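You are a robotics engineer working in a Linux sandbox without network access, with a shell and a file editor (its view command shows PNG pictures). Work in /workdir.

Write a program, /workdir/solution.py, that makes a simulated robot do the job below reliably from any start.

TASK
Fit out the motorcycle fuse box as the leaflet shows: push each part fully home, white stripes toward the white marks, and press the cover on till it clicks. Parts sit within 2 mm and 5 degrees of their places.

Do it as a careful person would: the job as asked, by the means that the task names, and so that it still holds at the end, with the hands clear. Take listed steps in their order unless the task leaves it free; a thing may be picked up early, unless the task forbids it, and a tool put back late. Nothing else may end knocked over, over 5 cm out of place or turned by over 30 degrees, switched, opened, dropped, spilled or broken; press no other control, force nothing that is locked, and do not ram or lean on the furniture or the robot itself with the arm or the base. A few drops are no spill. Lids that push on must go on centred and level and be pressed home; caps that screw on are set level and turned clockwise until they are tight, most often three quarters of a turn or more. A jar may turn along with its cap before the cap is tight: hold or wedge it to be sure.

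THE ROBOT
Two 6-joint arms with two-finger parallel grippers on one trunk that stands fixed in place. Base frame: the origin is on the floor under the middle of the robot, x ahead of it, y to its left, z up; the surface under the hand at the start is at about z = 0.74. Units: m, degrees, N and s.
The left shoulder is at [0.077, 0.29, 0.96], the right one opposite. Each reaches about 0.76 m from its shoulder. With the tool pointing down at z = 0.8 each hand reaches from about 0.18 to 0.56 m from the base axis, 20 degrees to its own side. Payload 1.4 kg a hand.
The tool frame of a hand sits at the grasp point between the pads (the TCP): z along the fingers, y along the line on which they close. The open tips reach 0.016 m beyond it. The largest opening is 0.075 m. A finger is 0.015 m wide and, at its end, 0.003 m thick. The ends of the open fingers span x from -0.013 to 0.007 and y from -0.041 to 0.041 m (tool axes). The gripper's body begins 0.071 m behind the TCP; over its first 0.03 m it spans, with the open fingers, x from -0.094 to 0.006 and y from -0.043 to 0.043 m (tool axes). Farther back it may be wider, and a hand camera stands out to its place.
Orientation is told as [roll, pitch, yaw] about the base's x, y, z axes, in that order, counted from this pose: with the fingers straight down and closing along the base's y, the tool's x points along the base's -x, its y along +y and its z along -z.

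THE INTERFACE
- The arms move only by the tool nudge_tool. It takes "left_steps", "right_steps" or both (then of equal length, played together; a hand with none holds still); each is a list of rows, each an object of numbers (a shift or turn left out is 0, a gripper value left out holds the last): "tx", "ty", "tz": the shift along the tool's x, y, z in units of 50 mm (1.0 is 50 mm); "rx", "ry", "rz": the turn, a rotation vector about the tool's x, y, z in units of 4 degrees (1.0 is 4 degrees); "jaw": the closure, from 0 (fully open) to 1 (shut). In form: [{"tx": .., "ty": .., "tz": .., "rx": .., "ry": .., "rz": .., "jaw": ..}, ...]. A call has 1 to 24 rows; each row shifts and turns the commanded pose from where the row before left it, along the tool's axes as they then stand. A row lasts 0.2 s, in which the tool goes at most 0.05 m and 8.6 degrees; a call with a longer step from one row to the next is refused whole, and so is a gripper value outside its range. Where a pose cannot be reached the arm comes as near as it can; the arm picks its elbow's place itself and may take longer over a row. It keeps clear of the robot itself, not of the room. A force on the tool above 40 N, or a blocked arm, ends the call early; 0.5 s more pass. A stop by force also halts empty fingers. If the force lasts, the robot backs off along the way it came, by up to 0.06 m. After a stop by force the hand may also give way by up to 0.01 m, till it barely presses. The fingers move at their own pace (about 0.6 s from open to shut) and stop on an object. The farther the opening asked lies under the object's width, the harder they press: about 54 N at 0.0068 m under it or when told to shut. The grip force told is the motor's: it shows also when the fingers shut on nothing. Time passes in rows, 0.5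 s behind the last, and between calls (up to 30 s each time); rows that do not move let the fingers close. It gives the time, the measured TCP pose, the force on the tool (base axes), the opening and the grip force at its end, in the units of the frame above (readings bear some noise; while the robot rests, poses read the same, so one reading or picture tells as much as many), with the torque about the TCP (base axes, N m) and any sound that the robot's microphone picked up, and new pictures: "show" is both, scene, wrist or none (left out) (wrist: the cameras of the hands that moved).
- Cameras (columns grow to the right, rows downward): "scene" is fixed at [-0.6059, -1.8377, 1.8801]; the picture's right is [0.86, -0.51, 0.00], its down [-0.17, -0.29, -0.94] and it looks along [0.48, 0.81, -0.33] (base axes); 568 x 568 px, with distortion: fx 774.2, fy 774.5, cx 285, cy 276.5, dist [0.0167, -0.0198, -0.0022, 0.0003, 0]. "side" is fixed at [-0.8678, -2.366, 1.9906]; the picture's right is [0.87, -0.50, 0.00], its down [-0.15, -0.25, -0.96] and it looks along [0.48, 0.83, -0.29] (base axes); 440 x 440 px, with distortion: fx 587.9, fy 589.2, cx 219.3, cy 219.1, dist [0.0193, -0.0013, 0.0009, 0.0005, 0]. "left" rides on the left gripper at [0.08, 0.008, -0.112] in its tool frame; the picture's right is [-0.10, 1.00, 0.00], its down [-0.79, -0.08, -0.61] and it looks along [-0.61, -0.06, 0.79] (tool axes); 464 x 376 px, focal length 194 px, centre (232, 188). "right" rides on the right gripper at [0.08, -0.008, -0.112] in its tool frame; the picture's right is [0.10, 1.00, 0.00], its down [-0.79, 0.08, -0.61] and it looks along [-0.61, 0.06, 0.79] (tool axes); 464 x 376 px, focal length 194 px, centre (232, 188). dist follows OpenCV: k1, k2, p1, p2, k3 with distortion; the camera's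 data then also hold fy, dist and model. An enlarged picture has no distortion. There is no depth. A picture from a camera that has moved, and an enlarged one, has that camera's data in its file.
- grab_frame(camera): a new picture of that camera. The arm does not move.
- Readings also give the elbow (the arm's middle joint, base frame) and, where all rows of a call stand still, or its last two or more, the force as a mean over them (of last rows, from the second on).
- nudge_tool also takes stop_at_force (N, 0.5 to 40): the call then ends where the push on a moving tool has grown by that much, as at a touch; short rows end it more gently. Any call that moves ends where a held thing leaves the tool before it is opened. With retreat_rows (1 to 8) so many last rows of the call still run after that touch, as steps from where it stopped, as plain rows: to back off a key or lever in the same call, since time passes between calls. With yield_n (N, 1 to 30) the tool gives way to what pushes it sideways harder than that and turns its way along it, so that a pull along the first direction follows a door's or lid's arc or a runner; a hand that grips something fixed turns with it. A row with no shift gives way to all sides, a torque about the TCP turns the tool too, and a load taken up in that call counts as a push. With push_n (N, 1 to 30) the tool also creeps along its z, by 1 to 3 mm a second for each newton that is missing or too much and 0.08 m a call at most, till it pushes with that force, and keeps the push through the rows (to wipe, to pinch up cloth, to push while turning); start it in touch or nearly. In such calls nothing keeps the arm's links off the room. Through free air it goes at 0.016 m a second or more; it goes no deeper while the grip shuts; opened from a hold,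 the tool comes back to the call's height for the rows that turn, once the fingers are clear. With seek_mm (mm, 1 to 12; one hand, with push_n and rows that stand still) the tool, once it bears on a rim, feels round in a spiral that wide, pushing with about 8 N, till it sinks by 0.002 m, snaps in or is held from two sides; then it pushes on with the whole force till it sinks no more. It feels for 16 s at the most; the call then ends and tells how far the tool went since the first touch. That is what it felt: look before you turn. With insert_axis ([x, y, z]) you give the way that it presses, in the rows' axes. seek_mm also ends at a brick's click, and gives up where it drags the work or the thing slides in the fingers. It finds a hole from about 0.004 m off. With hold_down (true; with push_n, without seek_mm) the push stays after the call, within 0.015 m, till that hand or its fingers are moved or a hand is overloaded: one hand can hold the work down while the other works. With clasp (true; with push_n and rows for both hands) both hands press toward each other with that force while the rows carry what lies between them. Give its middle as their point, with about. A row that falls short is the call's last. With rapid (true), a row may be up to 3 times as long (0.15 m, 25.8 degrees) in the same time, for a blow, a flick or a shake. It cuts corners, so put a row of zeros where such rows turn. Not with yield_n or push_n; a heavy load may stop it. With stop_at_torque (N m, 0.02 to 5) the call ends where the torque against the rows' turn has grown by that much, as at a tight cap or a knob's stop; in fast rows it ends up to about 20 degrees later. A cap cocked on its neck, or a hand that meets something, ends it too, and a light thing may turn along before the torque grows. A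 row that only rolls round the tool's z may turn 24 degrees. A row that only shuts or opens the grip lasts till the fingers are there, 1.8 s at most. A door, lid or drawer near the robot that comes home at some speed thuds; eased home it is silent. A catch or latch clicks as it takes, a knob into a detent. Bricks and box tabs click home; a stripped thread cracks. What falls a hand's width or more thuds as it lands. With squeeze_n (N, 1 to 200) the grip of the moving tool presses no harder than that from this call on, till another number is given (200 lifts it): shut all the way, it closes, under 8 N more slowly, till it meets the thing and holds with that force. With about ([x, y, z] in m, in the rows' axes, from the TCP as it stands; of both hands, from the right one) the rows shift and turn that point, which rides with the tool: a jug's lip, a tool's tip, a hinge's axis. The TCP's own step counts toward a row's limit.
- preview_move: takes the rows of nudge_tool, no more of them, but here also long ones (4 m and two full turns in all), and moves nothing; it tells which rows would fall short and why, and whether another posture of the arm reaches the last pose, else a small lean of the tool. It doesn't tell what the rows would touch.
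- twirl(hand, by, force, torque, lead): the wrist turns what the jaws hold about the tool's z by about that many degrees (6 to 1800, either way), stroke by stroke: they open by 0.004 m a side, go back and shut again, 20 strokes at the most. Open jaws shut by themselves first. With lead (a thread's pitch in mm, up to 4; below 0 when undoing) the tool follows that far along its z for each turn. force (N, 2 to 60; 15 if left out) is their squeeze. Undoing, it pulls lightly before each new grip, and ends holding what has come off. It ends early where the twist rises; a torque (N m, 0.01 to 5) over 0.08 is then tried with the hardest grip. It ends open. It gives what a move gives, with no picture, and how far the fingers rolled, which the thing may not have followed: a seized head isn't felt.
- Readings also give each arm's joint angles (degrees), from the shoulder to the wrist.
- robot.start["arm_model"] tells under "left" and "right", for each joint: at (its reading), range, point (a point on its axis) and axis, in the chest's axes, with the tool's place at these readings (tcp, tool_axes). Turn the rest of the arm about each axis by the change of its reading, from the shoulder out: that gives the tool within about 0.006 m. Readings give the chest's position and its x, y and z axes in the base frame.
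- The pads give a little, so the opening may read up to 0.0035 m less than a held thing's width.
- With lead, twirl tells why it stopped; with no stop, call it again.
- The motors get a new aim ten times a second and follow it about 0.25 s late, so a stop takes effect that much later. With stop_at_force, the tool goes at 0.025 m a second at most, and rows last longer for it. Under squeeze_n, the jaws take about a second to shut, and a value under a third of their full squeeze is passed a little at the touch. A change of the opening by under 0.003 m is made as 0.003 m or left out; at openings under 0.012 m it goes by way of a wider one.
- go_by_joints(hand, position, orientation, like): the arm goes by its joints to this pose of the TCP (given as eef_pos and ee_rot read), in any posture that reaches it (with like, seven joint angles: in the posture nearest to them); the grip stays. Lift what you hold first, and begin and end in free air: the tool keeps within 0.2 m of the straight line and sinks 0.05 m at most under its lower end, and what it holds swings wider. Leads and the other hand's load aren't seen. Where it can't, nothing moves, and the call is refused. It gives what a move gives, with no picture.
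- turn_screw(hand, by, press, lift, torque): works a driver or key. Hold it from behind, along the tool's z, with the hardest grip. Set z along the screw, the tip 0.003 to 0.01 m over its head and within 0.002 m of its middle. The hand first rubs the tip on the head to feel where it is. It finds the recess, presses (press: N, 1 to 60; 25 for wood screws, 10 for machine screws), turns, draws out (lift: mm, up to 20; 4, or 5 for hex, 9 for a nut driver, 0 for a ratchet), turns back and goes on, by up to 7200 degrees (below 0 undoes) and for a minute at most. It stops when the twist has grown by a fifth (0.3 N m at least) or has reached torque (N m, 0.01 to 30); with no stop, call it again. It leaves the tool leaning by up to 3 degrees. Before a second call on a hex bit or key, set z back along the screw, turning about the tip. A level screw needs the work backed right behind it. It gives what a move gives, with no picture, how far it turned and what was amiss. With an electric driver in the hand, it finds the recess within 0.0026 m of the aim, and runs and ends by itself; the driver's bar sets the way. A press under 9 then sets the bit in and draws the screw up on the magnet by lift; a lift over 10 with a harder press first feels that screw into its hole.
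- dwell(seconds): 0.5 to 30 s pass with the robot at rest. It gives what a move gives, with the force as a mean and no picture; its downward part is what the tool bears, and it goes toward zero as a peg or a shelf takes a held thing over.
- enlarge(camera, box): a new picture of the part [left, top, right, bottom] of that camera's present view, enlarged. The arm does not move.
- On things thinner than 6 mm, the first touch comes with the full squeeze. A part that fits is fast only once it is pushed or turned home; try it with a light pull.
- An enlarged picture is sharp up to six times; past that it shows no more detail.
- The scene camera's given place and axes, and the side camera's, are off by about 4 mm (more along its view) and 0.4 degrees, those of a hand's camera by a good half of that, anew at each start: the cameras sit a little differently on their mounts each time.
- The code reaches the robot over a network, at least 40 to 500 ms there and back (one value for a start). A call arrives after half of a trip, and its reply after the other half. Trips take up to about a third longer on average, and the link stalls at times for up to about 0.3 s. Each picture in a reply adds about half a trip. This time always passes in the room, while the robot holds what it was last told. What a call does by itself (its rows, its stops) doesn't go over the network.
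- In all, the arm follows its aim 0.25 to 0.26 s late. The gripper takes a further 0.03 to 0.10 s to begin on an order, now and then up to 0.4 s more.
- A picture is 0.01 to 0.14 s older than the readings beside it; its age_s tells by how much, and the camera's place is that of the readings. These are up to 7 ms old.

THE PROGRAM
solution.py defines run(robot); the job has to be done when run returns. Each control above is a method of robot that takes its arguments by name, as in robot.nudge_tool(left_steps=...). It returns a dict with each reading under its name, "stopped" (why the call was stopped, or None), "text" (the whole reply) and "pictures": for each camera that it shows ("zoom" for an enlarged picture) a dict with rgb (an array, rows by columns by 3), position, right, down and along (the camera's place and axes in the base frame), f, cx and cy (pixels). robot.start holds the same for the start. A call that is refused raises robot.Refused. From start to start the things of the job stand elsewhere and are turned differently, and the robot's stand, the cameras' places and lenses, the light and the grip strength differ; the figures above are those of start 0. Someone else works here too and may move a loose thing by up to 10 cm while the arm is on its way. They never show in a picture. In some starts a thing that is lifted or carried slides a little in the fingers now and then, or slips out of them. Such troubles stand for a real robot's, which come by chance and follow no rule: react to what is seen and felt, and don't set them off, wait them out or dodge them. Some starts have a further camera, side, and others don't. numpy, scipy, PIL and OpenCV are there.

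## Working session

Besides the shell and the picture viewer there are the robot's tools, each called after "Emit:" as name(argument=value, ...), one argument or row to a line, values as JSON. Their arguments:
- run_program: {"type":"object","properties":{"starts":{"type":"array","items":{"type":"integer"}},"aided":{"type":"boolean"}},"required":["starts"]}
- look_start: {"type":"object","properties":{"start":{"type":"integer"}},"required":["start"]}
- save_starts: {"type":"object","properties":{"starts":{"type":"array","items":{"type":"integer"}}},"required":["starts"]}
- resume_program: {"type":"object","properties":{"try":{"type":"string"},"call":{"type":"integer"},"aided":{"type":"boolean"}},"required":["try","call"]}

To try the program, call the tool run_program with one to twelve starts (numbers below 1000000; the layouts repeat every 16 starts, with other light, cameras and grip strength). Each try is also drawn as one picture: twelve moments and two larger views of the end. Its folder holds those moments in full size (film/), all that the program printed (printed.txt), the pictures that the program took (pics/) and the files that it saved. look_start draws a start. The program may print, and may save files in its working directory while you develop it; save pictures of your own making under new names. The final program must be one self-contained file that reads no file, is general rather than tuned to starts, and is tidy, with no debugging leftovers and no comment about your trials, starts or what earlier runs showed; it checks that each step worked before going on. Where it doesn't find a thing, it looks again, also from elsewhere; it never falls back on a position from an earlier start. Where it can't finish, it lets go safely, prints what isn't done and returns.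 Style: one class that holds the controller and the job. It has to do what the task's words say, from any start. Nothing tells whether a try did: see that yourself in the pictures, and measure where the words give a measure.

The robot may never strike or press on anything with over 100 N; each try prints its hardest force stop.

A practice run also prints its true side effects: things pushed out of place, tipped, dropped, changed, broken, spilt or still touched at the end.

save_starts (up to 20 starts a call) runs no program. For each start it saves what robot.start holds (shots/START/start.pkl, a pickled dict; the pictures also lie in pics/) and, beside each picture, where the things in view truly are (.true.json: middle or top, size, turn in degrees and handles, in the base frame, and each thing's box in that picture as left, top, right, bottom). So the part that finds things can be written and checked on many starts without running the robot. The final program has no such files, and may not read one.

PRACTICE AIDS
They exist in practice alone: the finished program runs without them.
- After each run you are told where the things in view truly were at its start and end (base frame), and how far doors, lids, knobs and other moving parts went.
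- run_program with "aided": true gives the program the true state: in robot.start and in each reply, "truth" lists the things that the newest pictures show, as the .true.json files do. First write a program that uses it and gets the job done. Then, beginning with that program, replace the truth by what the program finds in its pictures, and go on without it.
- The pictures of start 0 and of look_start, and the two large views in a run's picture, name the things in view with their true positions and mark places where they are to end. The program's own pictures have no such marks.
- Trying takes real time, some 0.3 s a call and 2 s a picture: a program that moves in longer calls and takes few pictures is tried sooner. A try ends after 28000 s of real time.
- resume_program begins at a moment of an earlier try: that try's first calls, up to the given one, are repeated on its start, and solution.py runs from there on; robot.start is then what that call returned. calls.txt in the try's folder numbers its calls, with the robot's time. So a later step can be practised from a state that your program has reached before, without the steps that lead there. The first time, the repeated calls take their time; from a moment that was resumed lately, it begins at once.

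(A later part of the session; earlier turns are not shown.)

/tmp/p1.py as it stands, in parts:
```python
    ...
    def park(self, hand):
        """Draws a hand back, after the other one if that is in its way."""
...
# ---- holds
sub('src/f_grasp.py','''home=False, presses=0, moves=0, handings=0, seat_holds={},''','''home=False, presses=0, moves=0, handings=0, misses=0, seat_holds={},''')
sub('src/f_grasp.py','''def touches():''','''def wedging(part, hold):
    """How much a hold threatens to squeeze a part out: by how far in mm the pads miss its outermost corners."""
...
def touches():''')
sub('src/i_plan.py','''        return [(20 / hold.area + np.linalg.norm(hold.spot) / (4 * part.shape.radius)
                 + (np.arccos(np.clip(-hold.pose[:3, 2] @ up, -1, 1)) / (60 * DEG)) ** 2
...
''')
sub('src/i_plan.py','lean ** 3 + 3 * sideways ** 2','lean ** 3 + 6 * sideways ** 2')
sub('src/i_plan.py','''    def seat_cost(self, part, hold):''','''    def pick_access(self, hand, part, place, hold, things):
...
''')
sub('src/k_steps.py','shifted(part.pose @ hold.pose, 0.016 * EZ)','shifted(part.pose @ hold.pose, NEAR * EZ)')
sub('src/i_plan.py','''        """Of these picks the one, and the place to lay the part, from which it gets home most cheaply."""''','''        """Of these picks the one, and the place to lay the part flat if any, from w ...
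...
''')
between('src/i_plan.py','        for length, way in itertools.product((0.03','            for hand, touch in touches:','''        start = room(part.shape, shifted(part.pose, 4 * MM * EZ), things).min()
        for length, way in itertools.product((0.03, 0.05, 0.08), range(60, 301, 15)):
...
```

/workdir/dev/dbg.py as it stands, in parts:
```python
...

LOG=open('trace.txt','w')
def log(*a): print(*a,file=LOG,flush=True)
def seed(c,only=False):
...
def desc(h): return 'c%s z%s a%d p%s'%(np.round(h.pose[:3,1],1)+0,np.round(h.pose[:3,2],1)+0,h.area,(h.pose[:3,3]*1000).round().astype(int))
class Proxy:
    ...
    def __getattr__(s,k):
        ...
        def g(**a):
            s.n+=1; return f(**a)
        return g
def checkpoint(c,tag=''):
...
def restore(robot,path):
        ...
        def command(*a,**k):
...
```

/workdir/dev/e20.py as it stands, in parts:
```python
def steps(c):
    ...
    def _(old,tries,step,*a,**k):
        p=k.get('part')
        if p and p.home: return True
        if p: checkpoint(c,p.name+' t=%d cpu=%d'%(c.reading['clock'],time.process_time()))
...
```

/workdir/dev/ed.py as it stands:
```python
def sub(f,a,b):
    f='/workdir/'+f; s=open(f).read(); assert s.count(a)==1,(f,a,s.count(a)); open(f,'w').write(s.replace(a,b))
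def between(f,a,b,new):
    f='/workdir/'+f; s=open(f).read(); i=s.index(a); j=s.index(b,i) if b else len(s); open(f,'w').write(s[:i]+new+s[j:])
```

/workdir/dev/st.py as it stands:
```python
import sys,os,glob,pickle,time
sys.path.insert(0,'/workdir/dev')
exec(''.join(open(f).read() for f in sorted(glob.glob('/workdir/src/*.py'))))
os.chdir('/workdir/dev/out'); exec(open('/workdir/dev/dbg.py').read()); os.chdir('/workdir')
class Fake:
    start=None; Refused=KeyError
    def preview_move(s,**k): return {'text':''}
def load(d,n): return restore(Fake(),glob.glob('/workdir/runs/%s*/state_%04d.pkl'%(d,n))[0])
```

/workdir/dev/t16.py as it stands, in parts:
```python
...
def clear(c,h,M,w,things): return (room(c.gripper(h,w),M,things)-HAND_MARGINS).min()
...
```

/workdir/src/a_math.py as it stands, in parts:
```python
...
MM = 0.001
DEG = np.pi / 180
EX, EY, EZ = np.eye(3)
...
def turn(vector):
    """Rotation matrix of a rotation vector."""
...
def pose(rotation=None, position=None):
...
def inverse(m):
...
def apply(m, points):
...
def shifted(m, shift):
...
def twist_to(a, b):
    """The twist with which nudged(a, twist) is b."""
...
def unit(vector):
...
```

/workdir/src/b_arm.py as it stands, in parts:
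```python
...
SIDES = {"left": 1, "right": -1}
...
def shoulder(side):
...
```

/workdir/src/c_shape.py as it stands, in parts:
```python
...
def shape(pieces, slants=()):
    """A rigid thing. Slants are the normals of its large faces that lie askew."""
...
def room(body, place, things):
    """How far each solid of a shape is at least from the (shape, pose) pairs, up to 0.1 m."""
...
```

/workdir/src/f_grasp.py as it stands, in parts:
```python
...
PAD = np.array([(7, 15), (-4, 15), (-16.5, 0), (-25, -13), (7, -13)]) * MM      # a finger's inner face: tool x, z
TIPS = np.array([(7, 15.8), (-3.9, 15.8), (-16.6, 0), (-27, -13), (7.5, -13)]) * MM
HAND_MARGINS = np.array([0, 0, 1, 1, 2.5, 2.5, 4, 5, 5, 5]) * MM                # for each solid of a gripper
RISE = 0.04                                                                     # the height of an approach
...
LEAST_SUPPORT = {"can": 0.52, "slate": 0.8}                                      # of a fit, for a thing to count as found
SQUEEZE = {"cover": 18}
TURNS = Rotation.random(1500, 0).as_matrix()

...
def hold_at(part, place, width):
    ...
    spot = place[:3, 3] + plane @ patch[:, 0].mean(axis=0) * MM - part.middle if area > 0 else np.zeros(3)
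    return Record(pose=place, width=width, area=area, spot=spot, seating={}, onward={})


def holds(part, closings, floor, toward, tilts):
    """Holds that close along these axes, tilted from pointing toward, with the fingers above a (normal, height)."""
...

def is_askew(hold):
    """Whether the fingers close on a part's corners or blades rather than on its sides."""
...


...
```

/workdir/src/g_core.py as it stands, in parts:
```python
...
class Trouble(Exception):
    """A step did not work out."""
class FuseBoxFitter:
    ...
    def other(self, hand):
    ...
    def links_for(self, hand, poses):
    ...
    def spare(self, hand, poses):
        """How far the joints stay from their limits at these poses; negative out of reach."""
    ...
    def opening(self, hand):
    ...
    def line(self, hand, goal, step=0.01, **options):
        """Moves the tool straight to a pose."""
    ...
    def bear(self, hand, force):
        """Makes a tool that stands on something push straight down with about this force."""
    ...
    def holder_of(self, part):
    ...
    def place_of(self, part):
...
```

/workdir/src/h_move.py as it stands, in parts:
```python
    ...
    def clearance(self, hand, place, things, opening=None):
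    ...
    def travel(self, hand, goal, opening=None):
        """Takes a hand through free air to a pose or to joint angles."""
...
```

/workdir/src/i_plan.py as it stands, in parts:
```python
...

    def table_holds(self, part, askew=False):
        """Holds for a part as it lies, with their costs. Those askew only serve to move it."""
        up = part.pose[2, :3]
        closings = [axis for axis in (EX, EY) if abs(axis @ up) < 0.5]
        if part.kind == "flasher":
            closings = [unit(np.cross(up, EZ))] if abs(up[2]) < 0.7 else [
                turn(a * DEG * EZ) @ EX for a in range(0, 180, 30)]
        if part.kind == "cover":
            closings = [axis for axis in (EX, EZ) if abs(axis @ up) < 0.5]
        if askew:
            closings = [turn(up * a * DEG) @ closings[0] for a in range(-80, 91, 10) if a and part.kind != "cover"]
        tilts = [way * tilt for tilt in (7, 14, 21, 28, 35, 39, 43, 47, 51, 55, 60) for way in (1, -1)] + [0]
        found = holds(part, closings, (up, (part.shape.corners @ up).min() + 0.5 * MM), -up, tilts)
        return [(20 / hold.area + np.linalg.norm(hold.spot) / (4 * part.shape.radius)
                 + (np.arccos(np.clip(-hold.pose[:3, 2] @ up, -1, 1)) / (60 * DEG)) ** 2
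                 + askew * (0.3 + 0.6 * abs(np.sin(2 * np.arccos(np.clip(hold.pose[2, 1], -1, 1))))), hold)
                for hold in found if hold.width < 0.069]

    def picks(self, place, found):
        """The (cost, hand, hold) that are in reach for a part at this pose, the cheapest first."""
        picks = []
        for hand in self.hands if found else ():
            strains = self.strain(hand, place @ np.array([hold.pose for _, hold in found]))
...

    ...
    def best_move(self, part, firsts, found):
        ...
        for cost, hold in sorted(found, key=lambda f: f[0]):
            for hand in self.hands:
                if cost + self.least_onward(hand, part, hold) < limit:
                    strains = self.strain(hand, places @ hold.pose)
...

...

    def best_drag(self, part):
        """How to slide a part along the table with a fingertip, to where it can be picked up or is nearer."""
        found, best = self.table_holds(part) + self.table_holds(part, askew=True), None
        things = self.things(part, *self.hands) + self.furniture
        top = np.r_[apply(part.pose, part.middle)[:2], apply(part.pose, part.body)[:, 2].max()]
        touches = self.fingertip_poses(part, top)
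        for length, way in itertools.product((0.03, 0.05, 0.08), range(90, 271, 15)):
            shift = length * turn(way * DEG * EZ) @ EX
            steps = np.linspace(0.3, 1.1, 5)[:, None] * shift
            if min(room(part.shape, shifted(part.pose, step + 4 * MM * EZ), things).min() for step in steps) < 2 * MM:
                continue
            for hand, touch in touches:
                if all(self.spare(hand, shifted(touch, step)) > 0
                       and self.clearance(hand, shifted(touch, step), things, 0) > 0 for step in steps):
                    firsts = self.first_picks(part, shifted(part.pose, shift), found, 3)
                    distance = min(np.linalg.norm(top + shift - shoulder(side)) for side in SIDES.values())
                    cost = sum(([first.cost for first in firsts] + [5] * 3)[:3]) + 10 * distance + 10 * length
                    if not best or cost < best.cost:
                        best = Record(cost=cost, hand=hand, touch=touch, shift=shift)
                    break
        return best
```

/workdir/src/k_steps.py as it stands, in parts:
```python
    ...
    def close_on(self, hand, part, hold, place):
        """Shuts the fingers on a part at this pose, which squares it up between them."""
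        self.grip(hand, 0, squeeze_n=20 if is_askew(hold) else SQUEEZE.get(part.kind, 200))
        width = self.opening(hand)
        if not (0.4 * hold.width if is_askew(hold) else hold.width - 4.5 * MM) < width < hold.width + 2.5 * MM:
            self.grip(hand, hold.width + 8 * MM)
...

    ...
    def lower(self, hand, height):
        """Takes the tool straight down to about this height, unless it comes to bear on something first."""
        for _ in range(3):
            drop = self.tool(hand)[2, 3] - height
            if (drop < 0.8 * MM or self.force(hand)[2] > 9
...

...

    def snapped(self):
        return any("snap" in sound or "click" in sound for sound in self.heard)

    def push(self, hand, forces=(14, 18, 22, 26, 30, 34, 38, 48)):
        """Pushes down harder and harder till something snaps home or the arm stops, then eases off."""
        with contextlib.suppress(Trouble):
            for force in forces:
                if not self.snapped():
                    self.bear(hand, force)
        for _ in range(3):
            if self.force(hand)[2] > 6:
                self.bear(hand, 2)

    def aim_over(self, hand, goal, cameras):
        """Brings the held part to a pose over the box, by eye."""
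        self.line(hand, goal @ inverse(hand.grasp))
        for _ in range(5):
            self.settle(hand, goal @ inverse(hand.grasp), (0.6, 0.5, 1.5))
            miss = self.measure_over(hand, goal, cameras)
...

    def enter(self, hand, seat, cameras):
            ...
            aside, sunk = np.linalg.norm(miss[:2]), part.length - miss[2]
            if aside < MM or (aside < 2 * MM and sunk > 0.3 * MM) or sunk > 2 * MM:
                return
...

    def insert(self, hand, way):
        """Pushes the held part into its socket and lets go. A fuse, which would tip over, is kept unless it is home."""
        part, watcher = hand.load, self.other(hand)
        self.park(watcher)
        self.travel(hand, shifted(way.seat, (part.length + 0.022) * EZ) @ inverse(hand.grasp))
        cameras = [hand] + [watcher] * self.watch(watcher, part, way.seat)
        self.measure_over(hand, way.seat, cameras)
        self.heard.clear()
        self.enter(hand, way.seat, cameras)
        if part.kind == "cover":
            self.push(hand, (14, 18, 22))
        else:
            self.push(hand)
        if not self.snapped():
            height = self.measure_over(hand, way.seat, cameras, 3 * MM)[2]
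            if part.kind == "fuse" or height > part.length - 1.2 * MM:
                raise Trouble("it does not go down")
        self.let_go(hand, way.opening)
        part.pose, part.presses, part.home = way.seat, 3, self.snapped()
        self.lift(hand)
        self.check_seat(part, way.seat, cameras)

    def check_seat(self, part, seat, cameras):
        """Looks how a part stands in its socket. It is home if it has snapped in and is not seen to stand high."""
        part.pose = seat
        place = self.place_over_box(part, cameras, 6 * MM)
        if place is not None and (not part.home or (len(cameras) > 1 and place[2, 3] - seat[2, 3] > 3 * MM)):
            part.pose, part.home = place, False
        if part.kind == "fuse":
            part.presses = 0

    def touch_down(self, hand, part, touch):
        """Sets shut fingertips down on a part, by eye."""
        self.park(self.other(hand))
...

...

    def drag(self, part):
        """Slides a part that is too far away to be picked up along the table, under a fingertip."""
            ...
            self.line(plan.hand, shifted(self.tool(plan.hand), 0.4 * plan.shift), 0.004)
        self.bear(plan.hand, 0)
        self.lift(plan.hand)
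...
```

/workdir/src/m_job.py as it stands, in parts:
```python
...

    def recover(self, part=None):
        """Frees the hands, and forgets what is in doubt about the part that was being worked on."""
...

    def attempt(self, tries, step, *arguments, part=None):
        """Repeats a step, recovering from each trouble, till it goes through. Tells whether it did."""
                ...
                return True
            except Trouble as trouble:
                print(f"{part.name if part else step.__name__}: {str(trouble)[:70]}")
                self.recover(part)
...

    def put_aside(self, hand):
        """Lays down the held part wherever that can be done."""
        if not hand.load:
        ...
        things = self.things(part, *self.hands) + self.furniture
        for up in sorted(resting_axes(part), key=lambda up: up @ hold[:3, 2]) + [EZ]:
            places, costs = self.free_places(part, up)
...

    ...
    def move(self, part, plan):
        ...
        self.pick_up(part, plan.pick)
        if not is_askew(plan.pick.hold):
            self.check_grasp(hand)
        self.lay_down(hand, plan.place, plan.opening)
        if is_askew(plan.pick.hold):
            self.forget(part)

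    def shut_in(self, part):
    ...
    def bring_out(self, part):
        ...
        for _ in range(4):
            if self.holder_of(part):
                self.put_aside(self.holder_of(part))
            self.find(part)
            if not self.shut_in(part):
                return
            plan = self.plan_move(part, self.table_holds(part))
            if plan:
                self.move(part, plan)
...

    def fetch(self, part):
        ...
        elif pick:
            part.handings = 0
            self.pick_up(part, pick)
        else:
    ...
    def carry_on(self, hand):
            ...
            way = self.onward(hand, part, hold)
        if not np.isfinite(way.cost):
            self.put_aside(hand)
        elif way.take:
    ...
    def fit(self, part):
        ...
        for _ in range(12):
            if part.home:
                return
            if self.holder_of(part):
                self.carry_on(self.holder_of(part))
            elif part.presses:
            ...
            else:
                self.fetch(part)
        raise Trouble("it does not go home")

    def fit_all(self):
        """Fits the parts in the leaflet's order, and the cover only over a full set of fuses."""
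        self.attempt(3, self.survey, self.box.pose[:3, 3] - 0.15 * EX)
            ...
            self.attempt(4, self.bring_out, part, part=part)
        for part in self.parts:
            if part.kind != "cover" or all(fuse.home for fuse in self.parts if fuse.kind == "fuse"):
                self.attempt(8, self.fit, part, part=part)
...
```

```bash
cd /workdir; python3 - <<'E'
s=open('/tmp/p1.py').read()
i=s.index("sub('src/f_grasp.py','''def touches"); j=s.index("sub('src/i_plan.py','lean ** 3")
s=s[:i]+s[j:]
s=s[:s.index("between('src/i_plan.py','        for length")]
open('/tmp/p1.py','w').write(s)
E
python3 /tmp/p1.py; cat > /tmp/p2.py <<'E'
import sys; sys.path.insert(0,'dev')
from ed import *
between('src/f_grasp.py','def is_askew(','def touches(','''def overhang(part, hold):
    """How far the pads fall short of a part's outermost corners, so that they may squeeze it out."""
    points, short = apply(inverse(hold.pose), part.shape.corners), 0.0
    for reach in (points[:, 1], -points[:, 1]):
        ends = points[reach > reach.max() - 0.8 * MM][:, [0, 2]]
        marks = np.vstack(np.linspace(ends, ends.mean(axis=0), 3))
        short += max(0, (marks @ PAD_SIDES[:, :2].T + PAD_SIDES[:, 2]).max(axis=1).min())
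    return short


''')
sub('src/f_grasp.py','TIPS = np.array(','PAD_SIDES = ConvexHull(PAD).equations\nTIPS = np.array(')
sub('src/f_grasp.py','spot=spot, seating={}','spot=spot, askew=False, seating={}')
between('src/i_plan.py','    def table_holds(','    def picks(','''    def table_holds(self, part, askew=False):
        """Holds for a part as it lies, with their costs. Those askew, on its corners or blades, only serve to move it."""
        up = part.pose[2, :3]
        closings = [axis for axis in (EX, EZ if part.kind == "cover" else EY) if abs(axis @ up) < 0.72]
        if part.kind == "flasher":
            closings = [unit(np.cross(up, EZ))] if abs(up[2]) < 0.7 else [
                turn(a * DEG * EZ) @ EX for a in range(0, 180, 30)]
        square = min(closings, key=lambda axis: abs(axis @ up))
        if askew:
            closings = [turn(up * a * DEG) @ square for a in range(-80, 91, 10) if a and part.kind != "cover"]
        tilts = [way * tilt for tilt in (7, 14, 21, 28, 35, 39, 43, 47, 51, 55, 60) for way in (1, -1)] + [0]
        found = []
        for hold in holds(part, closings, (up, (part.shape.corners @ up).min() + 0.5 * MM), -up, tilts):
            hold.askew, along = askew, hold.pose[:3, 1] @ square
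            wedge = 2 * abs(along) * np.sqrt(abs(1 - along ** 2)) * overhang(part, hold) if askew else 0
            if hold.width < 0.069 and wedge < 12 * MM:
                lean = np.arccos(np.clip(-hold.pose[:3, 2] @ up, -1, 1))
                found.append((20 / hold.area + np.linalg.norm(hold.spot) / (4 * part.shape.radius)
                              + (lean / (60 * DEG)) ** 2 + 0.5 * askew + wedge / (5 * MM), hold))
        return found

''')
between('src/i_plan.py','    def best_drag(',None,'''    def best_drag(self, part):
        """How to slide a part along the table with a fingertip, to where it can be picked up or is nearer."""
        found, best = self.table_holds(part) + self.table_holds(part, askew=True), None
        others = self.things(part, *self.hands) + self.furniture[2:]
        things, start = others + self.furniture[:2], room(part.shape, part.pose, others).min()
        top = np.r_[apply(part.pose, part.middle)[:2], apply(part.pose, part.body)[:, 2].max()]
        touches = self.fingertip_poses(part, top)
        for length, way in itertools.product((0.03, 0.05, 0.08), range(60, 301, 15)):
            shift = length * turn(way * DEG * EZ) @ EX
            steps = np.linspace(0.2, 1.1, 6)[:, None] * shift
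            free = [room(part.shape, shifted(part.pose, step), others).min() for step in steps]
            if min(free) < min(start - MM, 2 * MM):
                continue
            for hand, touch in touches:
                if all(self.spare(hand, shifted(touch, step)) > 0
                       and self.clearance(hand, shifted(touch, step), things, 0) > 0 for step in steps):
                    firsts = self.first_picks(part, shifted(part.pose, shift), found, 3)
                    distance = min(np.linalg.norm(top + shift - shoulder(side)) for side in SIDES.values())
                    cost = (sum(([first.cost for first in firsts] + [5] * 3)[:3]) + 10 * distance + 10 * length
                            + 3 * max(0, 1 - free[-1] / 0.02))
                    if not best or cost < best.cost:
                        best = Record(cost=cost, hand=hand, touch=touch, shift=shift)
                    break
        return best
''')
# ---- steps
sub('src/k_steps.py','squeeze_n=20 if is_askew(hold)','squeeze_n=20 if hold.askew')
sub('src/k_steps.py','hold.width if is_askew(hold) else hold.width - 4.5','hold.width if hold.askew else hold.width - 4.5')
sub('src/k_steps.py','width if is_askew(hold) else hold.width','width if hold.askew else hold.width')
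between('src/k_steps.py','    def snapped(','    def aim_over(','''    def snapped(self):
        """Whether something was heard to snap in, and not to come out again."""
        sounds = " ".join(self.heard)
        return max(sounds.rfind("snap"), sounds.rfind("click")) > sounds.rfind("pop")

    def push(self, hand, forces=(14, 18, 22, 26, 30, 34, 38, 48)):
        """Pushes down harder and harder till something snaps home or the arm stops, then eases off."""
        try:
            for force in forces:
                if not self.snapped():
                    self.bear(hand, force)
        except Trouble:
            self.command(hand, [])
        for _ in range(4):
            if self.force(hand)[2] > 6:
                self.bear(hand, max(3, self.force(hand)[2] - 18))

''')
sub('src/k_steps.py','if aside < MM or (aside < 2 * MM and sunk > 0.3 * MM) or sunk > 2 * MM:','if aside < MM or (aside < 1.9 * MM and sunk > 0.3 * MM):')
between('src/k_steps.py','    def insert(','    def touch_down(','''    def insert(self, hand, way):
        """Pushes the held part home and lets go. The cover, which is held lightly, may be left for a fingertip."""
        part, watcher = hand.load, self.other(hand)
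        part.misses += 1
        self.park(watcher)
        self.travel(hand, shifted(way.seat, (part.length + 0.022) * EZ) @ inverse(hand.grasp))
        cameras = [hand] + [watcher] * self.watch(watcher, part, way.seat)
        self.measure_over(hand, way.seat, cameras)
        self.heard.clear()
        self.enter(hand, way.seat, cameras)
        self.push(hand, PUSHES[:3] if part.kind == "cover" else PUSHES)
        if not self.snapped():
            height = self.measure_over(hand, way.seat, cameras, 3 * MM)[2]
            if part.kind != "cover" or height > 3.8 * MM:
                raise Trouble("it does not go down")
        part.home, part.presses = self.snapped(), 0 if self.snapped() else 3
        self.let_go(hand, way.opening)
        part.pose = way.seat
        self.lift(hand)
        self.check_seat(part, way.seat, cameras)

    def check_seat(self, part, seat, cameras):
        """Looks how a part stands in its socket. One that has snapped in, but stands a little high, gets a press."""
        place = self.place_over_box(part, cameras, 6 * MM)
        if place is None:
            return
        miss = twist_to(seat, place)
        if not part.home:
            part.pose = place
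        elif len(cameras) > 1 and (miss[2] > 1.5 * MM or np.linalg.norm(miss[3:5]) > 2.7 * DEG):
            part.pose, part.presses, part.home = place, 1, miss[2] < 4 * MM

''')
sub('src/k_steps.py','def push(self, hand, forces=(14, 18, 22, 26, 30, 34, 38, 48)):','def push(self, hand, forces):')
sub('src/f_grasp.py','SQUEEZE = {"cover": 18}\n','SQUEEZE = {"cover": 18}                                                         # N; other parts take the full squeeze\nPUSHES = (14, 18, 22, 26, 30, 34, 38, 48)                                       # N, step by step\n')
between('src/k_steps.py','        self.push(hand)\n        part.home','    def drag(','''        self.push(hand, PUSHES[:4] if part.home else PUSHES)
        part.home = part.home or self.snapped()
        if part.home:
            part.pose, part.presses = seat, 0
        self.lift(hand)
        self.check_seat(part, seat, [hand])

''')
between('src/k_steps.py','        for _ in range(3):\n            self.bear(plan.hand, 11)','        self.bear(plan.hand, 0)','''        goal = self.tool(plan.hand)[:3, 3] + plan.shift
        for share in (1 / 3, 1 / 2, 1):
            self.bear(plan.hand, 11)
            tool = self.tool(plan.hand)
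            self.line(plan.hand, shifted(tool, share * (goal - tool[:3, 3]) * (1, 1, 0)), 0.004)
''')
# ---- job
between('src/m_job.py','    def recover(','    def attempt(','''    def free(self, hand):
        """Takes a hand out of trouble. It lets go of what it should not hold, and of what is caught."""
        width = self.opening(hand)
        if hand.load and self.still_holds(hand):
            try:
                return self.withdraw(hand)
            except Trouble as trouble:
                if "force" not in str(trouble) and "blocked" not in str(trouble):
                    return
        if hand.load or (width > MM and self.reading[hand.name + "_finger_force"] > 5):
            self.let_go(hand, width + 8 * MM)
        self.withdraw(hand)

    def recover(self, part=None):
        """Frees the hands, and forgets what is in doubt about the part that was being worked on."""
        for hand in sorted(self.hands, key=lambda hand: hand.load is not None):
            self.shunned.append((hand, hand.links))
            with contextlib.suppress(Trouble):
                self.command(hand, [], still=2)
                self.free(hand)
        if part and not (part.home or part.presses or self.holder_of(part)):
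            self.forget(part)

''')
sub('src/m_job.py','except Trouble as trouble:\n                print','except (Trouble, np.linalg.LinAlgError) as trouble:\n                print')
sub('src/m_job.py','''        """Lays down the held part wherever that can be done."""''','''        """Lays down the held part wherever that can be done: flat, or else tilted as it is."""''')
sub('src/m_job.py','''key=lambda up: up @ hold[:3, 2]) + [EZ]:''','''key=lambda up: up @ hold[:3, 2]) + [self.place_of(part)[2, :3], EZ]:''')
sub('src/m_job.py','''        if not is_askew(plan.pick.hold):
            self.check_grasp(hand)
        self.lay_down(hand, plan.place, plan.opening)
        if is_askew(plan.pick.hold):
            self.forget(part)
''','''        if not plan.pick.hold.askew:
            self.check_grasp(hand)
        if plan.place is None:
            return self.put_aside(hand)
        self.lay_down(hand, plan.place, plan.opening)
        if plan.pick.hold.askew:
            self.forget(part)
''')
sub('src/m_job.py','''            part.handings = 0
''','''            part.handings = part.misses = 0
''')
sub('src/m_job.py','''        if not np.isfinite(way.cost):
            self.put_aside''','''        if not np.isfinite(way.cost) or part.misses == 3:
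            self.put_aside''')
between('src/m_job.py','''            if part.home:
                return
            if self.holder_of(part):
                self.carry_on''','''            else:
                self.fetch(part)''','''            if self.holder_of(part):
                self.carry_on(self.holder_of(part))
            elif part.presses:
                self.press(part)
            elif part.home:
                return
''')
between('src/m_job.py','        for part in self.parts:\n            if part.kind != "cover" or','            for hand in self.hands:\n                if hand.load','''        *plugs, cover = self.parts
        for part, tries in [(part, 10) for part in plugs] + [(part, 4) for part in plugs] + [(cover, 12)]:
            if part is not cover or all(fuse.home for fuse in plugs if fuse.kind == "fuse"):
                self.attempt(tries, self.fit, part, part=part)
''')
sub('src/m_job.py','''"""Fits the parts in the leaflet's order, and the cover only over a full set of fuses."""''','''"""Fits the parts in the leaflet's order, tries any left over again, and puts the cover over a full set of fuses."""''')
E
python3 /tmp/p2.py; grep -n is_askew src/*.py; ./mk && echo ok
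```

```text
ok
```

```bash
cd /workdir; python3 - <<'E'
import sys; sys.path.insert(0,'dev')
from ed import *
sub('dev/dbg.py','''            s.n+=1; return f(**a)
''','''            s.n+=1
            if not REC: return f(**a)
            try: r=f(**a)
            except s.Refused as e: pickle.dump((s.n,k,a,str(e)),REC); raise
            q=dict(r); q['pictures']={c:{x:y for x,y in p.items() if x!='rgb'} for c,p in (r.get('pictures') or {}).items()}
            pickle.dump((s.n,k,a,q),REC); REC.flush(); return r
''')
sub('dev/dbg.py',"LOG=open('trace.txt','w')\n","LOG=open('trace.txt','w'); REC=None if 'OFFLINE' in globals() else open('replies.pkl','wb')\n")
sub('dev/st.py',"os.chdir('/workdir/dev/out');","OFFLINE=1; os.chdir('/workdir/dev/out');")
sub('dev/e20.py',"if p and p.home: return True","if p and p.home and not p.presses: return True")
E
cat >> dev/st.py <<'E'
class Stop(BaseException): pass
class Replay:
    Refused=KeyError; start=None
    def __init__(s,d,n,stop=10**9):
        s.d=glob.glob('/workdir/runs/%s*'%d)[0]; s.n=n; s.stop=stop; s.R={}; f=open(s.d+'/replies.pkl','rb')
        while True:
            try: r=pickle.load(f); s.R[r[0]]=r[1:]
            except EOFError: break
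    def __getattr__(s,k):
        def g(**a):
            s.n+=1
            if s.n>s.stop or s.n not in s.R or s.R[s.n][0]!=k: raise Stop((s.n,k))
            r=s.R[s.n][2]
            if isinstance(r,str): raise KeyError(r)
            for c,p in r['pictures'].items(): p['rgb']=cv2.imread('%s/pics/%03d_%s.png'%(s.d,s.n,c))[...,::-1]
            return r
        return g
def replay(d,n,stop=10**9):
    return restore(Replay(d,n,stop),glob.glob('/workdir/runs/%s*/state_%04d.pkl'%(d,n))[0])
E
grep -n "OFFLINE\|dbg" dev/mock.py dev/u.py | head; cat > dev/t41.py <<'E'
from st import *
def fix(c):
    for p in c.parts: p.misses=0
    return c
c=fix(load('033_start100',140)); p=c.parts[0]; t=time.time()
m=c.plan_move(p,c.table_holds(p)); print(m.cost,m.place,desc(m.pick.hold),m.pick.cost,time.time()-t)
h=m.pick.hand; h.load=p; h.grasp=inverse(m.pick.hold.pose); h.width=m.pick.hold.width; h.links=c.links_for(h,shifted(p.pose@m.pick.hold.pose,RISE*EZ))
c.lay_down=lambda h,pl,o: print('lay',pl)
c.put_aside(h)
c=fix(load('033_start102',221)); p=c.parts[4]
for k in range(3):
    t=time.time(); m=c.plan_move(p,c.table_holds(p))
    if m: print('move',m.cost,desc(m.pick.hold),m.pick.cost,time.time()-t); break
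    d=c.best_drag(p); print('drag',d and (d.cost,d.shift),time.time()-t)
    if not d: break
    p.pose=shifted(p.pose,d.shift)
E
cd dev; OMP_NUM_THREADS=1 python3 t41.py; (OMP_NUM_THREADS=1 python3 t36.py 0 1 2 3 4 5 6 7 > out/a.txt 2>&1 & OMP_NUM_THREADS=1 python3 t36.py 8 9 10 11 12 13 14 15 > out/b.txt 2>&1; wait); cat out/a.txt out/b.txt
```

```text
24.0 None c[0.5 0 -0.8] z[-0.7 -0.6 -0.4] a288 p[15 16 28] 1.151109739158275 7.113260984420776
lay [[0.97 0 -0.26 0.3]
 [-0.26 0 -0.97 0.02]
 [0 1 0 0.77]
 [0 0 0 1]]
move 3.266863301475488 c[0.8 0 0.6] z[0.5 0.6 -0.6] a294 p[ -2 -11  13] 1.4952160722312335 2.7511885166168213
0 | purp[ 67 -16] M5.9(2.8) 4s
1 | purp[59 49] M4.6(1.7) 5s | star[ 69 -20] M2.8(1.1) 2s | ligh[69  1] M4.4(2.3) 3s
2 | igni[ 74 -28] M4.9(1.7) 27s
3 | purp[69  3] M5.5(2.5) 4s | red [71  8] M6.1(3.1) 3s
4 | igni[ 68 -23] M4.3(1.1) 26s | flas[71 16] M3.1(1.3) 4s | purp[71  7] M6.0(3.0) 4s | blue[73 25] M5.4(2.3) 4s
5 | blue[66 14] M5.1(2.0) 4s
6 | purp[64 10] M5.1(2.0) 4s | oran[66 17] M5.1(2.0) 5s | ligh[ 73 -28] M3.6(1.7) 2s
7 | ligh[ 68 -10] M3.0(1.2) 2s | purp[69  6] M5.5(2.4) 4s
8 | diod[69 -9] M4.2(1.8) 14s
9 | blue[60 29] M4.2(1.2) 6s | oran[64 19] M5.1(1.9) 5s | flas[68 31] M2.8(1.0) 4s
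10 | diod[70 11] M3.8(1.5) 13s | purp[75 17] D14 l[-8  0] p48 M5.1(2.0) 10s
11 | oran[68 20] M5.1(2.1) 5s | blue[68 12] M5.2(2.2) 5s | diod[68 -6] M4.1(1.5) 12s
12 | purp[65  9] M5.1(2.1) 4s | igni[ 66 -47] M3.4(1.0) 16s
13 | purp[67 -4] M6.5(3.5) 5s | ligh[77 -6] NONE 3s
14 | star[67 -2] M3.0(1.4) 3s
15 | oran[63 15] M4.8(1.8) 3s | igni[ 71 -21] M4.3(1.2) 12s
```

```bash
cd /workdir && df -h . | tail -1 && wc -l src/*.py && ./mk dev/dbg.py dev/e20.py && python3 -c "import ast;ast.parse(open('solution.py').read())" && ls runs | tail -15
```

```text
/dev/vda        252G  5.6G   76G   7% /
    75 src/a_math.py
    79 src/b_arm.py
    90 src/c_shape.py
   113 src/d_model.py
   214 src/e_edge.py
    69 src/e_paint.py
   131 src/f_grasp.py
   263 src/g_core.py
   171 src/h_move.py
   269 src/i_plan.py
   156 src/j_survey.py
   103 src/j_track.py
   205 src/k_steps.py
   204 src/m_job.py
  2142 total
030_start72
031_start72
032_start72
033_start100
033_start101
033_start102
033_start103
033_start105
033_start106
033_start107
033_start109
033_start111
033_start97
033_start98
033_start99
```

```bash
cd /workdir && cat src/m_job.py src/k_steps.py
```

```text
    # ------------------------------------------------------------ getting out of trouble

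    def withdraw(self, hand):
        """Takes a hand out of close quarters, upward or back along its fingers."""
        tool, things = self.tool(hand), self.obstacles(hand)

        def gap(place):
            load = room(hand.load.shape, place @ hand.grasp, things).min() if hand.load else 1.0
            return min(self.clearance(hand, place, things), load)

        if gap(tool) < 15 * MM:
            ways = [RISE * unit(way) for way in (EZ, -tool[:3, 2], EZ - tool[:3, 2])]
            ways = [way for way in ways if self.spare(hand, shifted(tool, way)) > -5 * DEG] or ways
            way = max(ways, key=lambda way: sum(gap(shifted(tool, share * way)) for share in (0.15, 0.3, 0.6, 1)))
            self.line(hand, shifted(tool, way))

    def free(self, hand):
        """Takes a hand out of trouble. It lets go of what it should not hold, and of what is caught."""
        width = self.opening(hand)
        if hand.load and self.still_holds(hand):
            try:
                return self.withdraw(hand)
            except Trouble as trouble:
                if "force" not in str(trouble) and "blocked" not in str(trouble):
                    return
        if hand.load or (width > MM and self.reading[hand.name + "_finger_force"] > 5):
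            self.let_go(hand, width + 8 * MM)
        self.withdraw(hand)

    def recover(self, part=None):
        """Frees the hands, and forgets what is in doubt about the part that was being worked on."""
        for hand in sorted(self.hands, key=lambda hand: hand.load is not None):
            self.shunned.append((hand, hand.links))
            with contextlib.suppress(Trouble):
                self.command(hand, [], still=2)
                self.free(hand)
        if part and not (part.home or part.presses or self.holder_of(part)):
            self.forget(part)

    def attempt(self, tries, step, *arguments, part=None):
        """Repeats a step, recovering from each trouble, till it goes through. Tells whether it did."""
        self.shunned = []
        for _ in range(tries):
            try:
                step(*arguments)
                return True
            except (Trouble, np.linalg.LinAlgError) as trouble:
                print(f"{part.name if part else step.__name__}: {str(trouble)[:70]}")
                self.recover(part)
        return False

    def put_aside(self, hand):
        """Lays down the held part wherever that can be done: flat, or else tilted as it is."""
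        if not hand.load:
            return
        part, hold = hand.load, inverse(hand.grasp)
        things = self.things(part, *self.hands) + self.furniture
        for up in sorted(resting_axes(part), key=lambda up: up @ hold[:3, 2]) + [self.place_of(part)[2, :3], EZ]:
            places, costs = self.free_places(part, up)
            places[:, 2, 3] += 2 * MM
            costs = costs + self.strain(hand, places @ hold)
            for k in np.argsort(costs)[:20]:
                cost, opening = self.access(hand, places[k] @ hold, hand.width, things)
                if np.isfinite(cost):
                    self.lay_down(hand, places[k], opening)
                    self.forget(part)
                    return
        raise Trouble("there is no place to lay the part")

    # ------------------------------------------------------------ the job

    def learn_hand(self, hand):
        """Measures the errors of one arm and its camera."""
        self.park(self.other(hand))
        self.park(hand)
        self.find_fingers(hand)
        self.find_box(hand)
        self.calibrate(hand)
        if self.leaflet.pose is None:
            self.find_leaflet(hand)
            self.furniture.append((shape([block((203, 500), (-700, -220), (0, 230))]), self.box.pose))

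    def find(self, part):
        """Makes sure where a loose part lies now, and what lies round it."""
        near = part.last_seen if part.pose is None else np.r_[apply(part.pose, part.middle)[:2], TABLE]
        self.survey(self.box.pose[:3, 3] - 0.15 * EX if near is None else near, part)
        if part.pose is None:
            raise Trouble("it was not found")
        part.seat_holds = {}

    def plan_move(self, part, found):
        firsts = self.first_picks(part, part.pose, found)
        if not firsts or firsts[0].cost > 2:
            firsts += self.first_picks(part, part.pose, self.table_holds(part, askew=True))
        return self.best_move(part, firsts, found)

    def move(self, part, plan):
        """Takes a part to a better place on the table."""
        hand = plan.pick.hand
        part.moves += 1
        self.pick_up(part, plan.pick)
        if not plan.pick.hold.askew:
            self.check_grasp(hand)
        if plan.place is None:
            return self.put_aside(hand)
        self.lay_down(hand, plan.place, plan.opening)
        if plan.pick.hold.askew:
            self.forget(part)

    def shut_in(self, part):
        """Whether a part lies where no hand gets hold of it once the box is filled."""
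        if part.pose is None or part.pose[0, 3] < self.box.pose[0, 3]:
            return False
        self.furniture.append((shape([block((-52, 75), (-92, 92), (0, 76))]), self.box.pose))
        firsts = self.first_picks(part, part.pose, self.table_holds(part), 1)
        self.furniture.pop()
        return not firsts

    def bring_out(self, part):
        """Brings a part from behind the box while that is still empty."""
        for _ in range(4):
            if self.holder_of(part):
                self.put_aside(self.holder_of(part))
            self.find(part)
            if not self.shut_in(part):
                return
            plan = self.plan_move(part, self.table_holds(part))
            if plan:
                self.move(part, plan)
            else:
                self.drag(part)

    def fetch(self, part):
        """Takes a loose part into a hand, or first to where it can be taken better."""
        self.find(part)
        found = self.table_holds(part)
        pick = self.best_pick(part, part.pose, found)
        plan = None if pick and pick.cost < 4 + 2 * part.moves else self.plan_move(part, found)
        if plan and (not pick or plan.cost < pick.cost):
            self.move(part, plan)
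        elif pick:
            part.handings = part.misses = 0
            self.pick_up(part, pick)
        else:
            self.drag(part)

    def carry_on(self, hand):
        """Takes a held part a step further: into its socket, into the other hand, or back to the table."""
        part = hand.load
        if not self.check_grasp(hand):
            self.park(hand)
            if not self.check_grasp(hand):
                return self.put_aside(hand)
        hold = hold_at(part, inverse(hand.grasp), hand.width)
        way = self.seating(hand, part, hold)
        if way.cost > 2 + 2 * part.handings and part.handings < 4:
            way = self.onward(hand, part, hold)
        if not np.isfinite(way.cost) or part.misses == 3:
            self.put_aside(hand)
        elif way.take:
            part.handings += 1
            self.hand_over(hand, way)
        else:
            self.insert(hand, way)

    def fit(self, part):
        """Gets a part home from wherever it is."""
        part.seat_holds = {}
        for _ in range(12):
            if self.holder_of(part):
                self.carry_on(self.holder_of(part))
            elif part.presses:
                self.press(part)
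            elif part.home:
                return
            else:
                self.fetch(part)
        raise Trouble("it does not go home")

    def fit_all(self):
        """Fits the parts in the leaflet's order, tries any left over again, and puts the cover over a full set of fuses."""
        self.attempt(3, self.survey, self.box.pose[:3, 3] - 0.15 * EX)
        for part in sorted(filter(self.shut_in, self.parts), key=lambda part: part.pose[0, 3]):
            self.attempt(4, self.bring_out, part, part=part)
        *plugs, cover = self.parts
        for part, tries in [(part, 10) for part in plugs] + [(part, 4) for part in plugs] + [(cover, 12)]:
            if part is not cover or all(fuse.home for fuse in plugs if fuse.kind == "fuse"):
                self.attempt(tries, self.fit, part, part=part)
            for hand in self.hands:
                if hand.load:
                    self.attempt(3, self.put_aside, hand)

    def do_job(self):
        if all(self.attempt(3, self.learn_hand, hand) for hand in self.hands):
            self.fit_all()
        for hand in self.hands:
            self.attempt(3, self.park, hand)
        missing = [part.name for part in self.parts if not part.home]
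        print("Not done: " + ", ".join(missing) if missing else "All parts are home and the cover is on.")


def run(robot):
    FuseBoxFitter(robot).do_job()

    # ------------------------------------------------------------ handling parts

    def close_on(self, hand, part, hold, place):
        """Shuts the fingers on a part at this pose, which squares it up between them."""
        self.grip(hand, 0, squeeze_n=20 if hold.askew else SQUEEZE.get(part.kind, 200))
        width = self.opening(hand)
        if not (0.4 * hold.width if hold.askew else hold.width - 4.5 * MM) < width < hold.width + 2.5 * MM:
            self.grip(hand, hold.width + 8 * MM)
            raise Trouble("the fingers missed the part")
        miss = twist_to(hold.pose, inverse(place) @ self.tool(hand))
        closing = hold.pose[:3, 1]
        miss = np.r_[miss[:3] - closing * (miss[:3] @ closing), closing * (miss[3:] @ closing)]
        hand.load, hand.grasp = part, inverse(nudged(hold.pose, miss))
        hand.width = width if hold.askew else hold.width

    def let_go(self, hand, opening):
        if hand.load:
            hand.load.pose, hand.load = self.place_of(hand.load), None
        self.grip(hand, opening)

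    def lift(self, hand, height=RISE):
        self.line(hand, shifted(self.tool(hand), height * EZ))

    def lower(self, hand, height):
        """Takes the tool straight down to about this height, unless it comes to bear on something first."""
        for _ in range(3):
            drop = self.tool(hand)[2, 3] - height
            if (drop < 0.8 * MM or self.force(hand)[2] > 9
                    or self.line(hand, shifted(self.tool(hand), -drop * EZ), 0.002, stop_at_force=16)):
                return

    def come_down_on(self, part, pick):
        """Brings open fingers round a part on the table, by eye."""
        hand, hold = pick.hand, pick.hold
        self.park(self.other(hand))
        self.travel(hand, shifted(part.pose @ hold.pose, RISE * EZ), pick.opening)
        part.pose = self.track(hand, part, part.pose, belief((3, 3, 1.5), (1.5, 1.5, 6)), 7 * MM)
        self.line(hand, shifted(part.pose @ hold.pose, NEAR * EZ), stop_at_force=20)
        part.pose = self.track(hand, part, part.pose, belief(1.2, (1, 1, 3)), 3 * MM)
        goal = part.pose @ hold.pose
        tips = apply(goal, self.gripper(hand).solids[0].points)[:, 2].min()
        on_table = tips < apply(part.pose, part.shape.corners)[:, 2].min() + 1.5 * MM
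        self.settle(hand, shifted(goal, 10 * MM * EZ), (1, 1, 4))
        self.lower(hand, goal[2, 3] - 2 * MM * on_table)
        if not on_table:
            self.settle(hand, goal, (1.2, 1.2, 1.8), 3)
        if self.tool(hand)[2, 3] > goal[2, 3] + 4 * MM:
            raise Trouble("the fingers came down on something")

    def pick_up(self, part, pick):
        self.come_down_on(part, pick)
        self.close_on(pick.hand, part, pick.hold, part.pose)
        self.lift(pick.hand)

    def hand_over(self, giver, way):
        part, taker, take = giver.load, self.other(giver), way.take
        self.park(taker)
        self.travel(giver, way.meeting @ inverse(giver.grasp))
        self.check_grasp(giver)
        self.travel(taker, drawn_back(self.place_of(part) @ take.pose, RISE), take.width + 0.010)
        if not self.allowed(taker, [self.links_for(taker, drawn_back(self.place_of(part) @ take.pose, -4 * MM))]):
            raise Trouble("the arms would meet")
        place = self.track(taker, part, self.place_of(part), belief(2, 2), 7 * MM)
        giver.grasp = inverse(self.tool(giver)) @ place
        self.line(taker, drawn_back(place @ take.pose, 0.018))
        place = self.track(taker, part, self.place_of(part), belief(1.2, 1.5), 3 * MM, sure=False)
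        giver.grasp = inverse(self.tool(giver)) @ place
        self.line(taker, place @ take.pose, stop_at_force=18)
        for _ in range(2):
            self.settle(taker, self.place_of(part) @ take.pose, 1.0, 3)
        self.close_on(taker, part, take, self.place_of(part))
        giver.load = None
        self.grip(giver, giver.width + 8 * MM)
        self.line(giver, drawn_back(self.tool(giver), RISE))

    def lay_down(self, hand, place, opening):
        goal = place @ inverse(hand.grasp)
        self.park(self.other(hand))
        self.travel(hand, shifted(goal, RISE * EZ))
        self.line(hand, shifted(goal, 8 * MM * EZ), stop_at_force=16)
        self.lower(hand, goal[2, 3] - MM)
        part = hand.load
        self.let_go(hand, opening)
        part.pose = place
        self.lift(hand)

    def snapped(self):
        """Whether something was heard to snap in, and not to come out again."""
        sounds = " ".join(self.heard)
        return max(sounds.rfind("snap"), sounds.rfind("click")) > sounds.rfind("pop")

    def push(self, hand, forces):
        """Pushes down harder and harder till something snaps home or the arm stops, then eases off."""
        try:
            for force in forces:
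                if not self.snapped():
                    self.bear(hand, force)
        except Trouble:
            self.command(hand, [])
        for _ in range(4):
            if self.force(hand)[2] > 6:
                self.bear(hand, max(3, self.force(hand)[2] - 18))

    def aim_over(self, hand, goal, cameras):
        """Brings the held part to a pose over the box, by eye."""
        self.line(hand, goal @ inverse(hand.grasp))
        for _ in range(5):
            self.settle(hand, goal @ inverse(hand.grasp), (0.6, 0.5, 1.5))
            miss = self.measure_over(hand, goal, cameras)
            if (np.abs(miss) < np.r_[0.9 * MM, 0.7 * MM, 3 * MM, np.full(3, 1.8 * DEG)]).all():
                return

    def enter(self, hand, seat, cameras):
        """Sets the held part into the mouth of its socket."""
        part, offset = hand.load, np.zeros(3)
        for _ in range(5):
            self.aim_over(hand, shifted(seat, offset + (part.length + 2.5 * MM) * EZ), cameras)
            self.lower(hand, self.tool(hand)[2, 3] + seat[2, 3] + 0.5 * part.length - self.place_of(part)[2, 3])
            miss = self.measure_over(hand, seat, cameras, 3 * MM)
            aside, sunk = np.linalg.norm(miss[:2]), part.length - miss[2]
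            if aside < MM or (aside < 1.9 * MM and sunk > 0.3 * MM):
                return
            offset = 0.5 * (offset - np.r_[miss[:2], 0].clip(-2 * MM, 2 * MM))
            self.lift(hand, 0.01)
        raise Trouble("it does not enter its socket")

    def insert(self, hand, way):
        """Pushes the held part home and lets go. The cover, which is held lightly, may be left for a fingertip."""
        part, watcher = hand.load, self.other(hand)
        part.misses += 1
        self.park(watcher)
        self.travel(hand, shifted(way.seat, (part.length + 0.022) * EZ) @ inverse(hand.grasp))
        cameras = [hand] + [watcher] * self.watch(watcher, part, way.seat)
        self.measure_over(hand, way.seat, cameras)
        self.heard.clear()
        self.enter(hand, way.seat, cameras)
        self.push(hand, PUSHES[:3] if part.kind == "cover" else PUSHES)
        if not self.snapped():
            height = self.measure_over(hand, way.seat, cameras, 3 * MM)[2]
            if part.kind != "cover" or height > 3.8 * MM:
                raise Trouble("it does not go down")
        part.home, part.presses = self.snapped(), 0 if self.snapped() else 3
        self.let_go(hand, way.opening)
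        part.pose = way.seat
        self.lift(hand)
        self.check_seat(part, way.seat, cameras)

    def check_seat(self, part, seat, cameras):
        """Looks how a part stands in its socket. One that has snapped in, but stands a little high, gets a press."""
        place = self.place_over_box(part, cameras, 6 * MM)
        if place is None:
            return
        miss = twist_to(seat, place)
        if not part.home:
            part.pose = place
        elif len(cameras) > 1 and (miss[2] > 1.5 * MM or np.linalg.norm(miss[3:5]) > 2.7 * DEG):
            part.pose, part.presses, part.home = place, 1, miss[2] < 4 * MM

    def touch_down(self, hand, part, touch):
        """Sets shut fingertips down on a part, by eye."""
        self.park(self.other(hand))
        touch = inverse(part.pose) @ touch
        self.travel(hand, shifted(part.pose @ touch, RISE * EZ), 0)
        part.pose = self.track(hand, part, part.pose, belief(2.5, 1.5), 6 * MM)
        self.line(hand, shifted(part.pose @ touch, 0.012 * EZ), stop_at_force=20)
        part.pose = self.track(hand, part, part.pose, belief(1.2, 1), 3 * MM, sure=False)
        self.settle(hand, shifted(part.pose @ touch, 5 * MM * EZ), (1.2, 1, 2.5))
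        self.lower(hand, (part.pose @ touch)[2, 3] - 3 * MM)

    def press(self, part):
        """Presses a part that stands in its socket home with a fingertip."""
        part.presses -= 1
        seat = min((self.box.pose @ seat for seat in seats_of(part)), key=lambda seat: apart(seat, part.pose)[1])
        top = np.array([0, 0, part.body[:, 2].max()])
        if part.kind == "cover":
            top[1] = (-0.05, 0.05, 0)[part.presses]
        touches = self.fingertip_poses(part, apply(part.pose, top))
        if not touches:
            raise Trouble("no fingertip gets to it")
        hand, touch = touches[0]
        self.heard.clear()
        self.touch_down(hand, part, touch)
        self.push(hand, PUSHES[:4] if part.home else PUSHES)
        part.home = part.home or self.snapped()
        if part.home:
            part.pose, part.presses = seat, 0
        self.lift(hand)
        self.check_seat(part, seat, [hand])

    def drag(self, part):
        """Slides a part that is too far away to be picked up along the table, under a fingertip."""
        plan = self.best_drag(part)
        if not plan:
            raise Trouble("it is out of reach")
        self.touch_down(plan.hand, part, plan.touch)
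        goal = self.tool(plan.hand)[:3, 3] + plan.shift
        for share in (1 / 3, 1 / 2, 1):
            self.bear(plan.hand, 11)
            tool = self.tool(plan.hand)
            self.line(plan.hand, shifted(tool, share * (goal - tool[:3, 3]) * (1, 1, 0)), 0.004)
        self.bear(plan.hand, 0)
        self.lift(plan.hand)
        part.pose = shifted(part.pose, plan.shift)
        self.forget(part)
```

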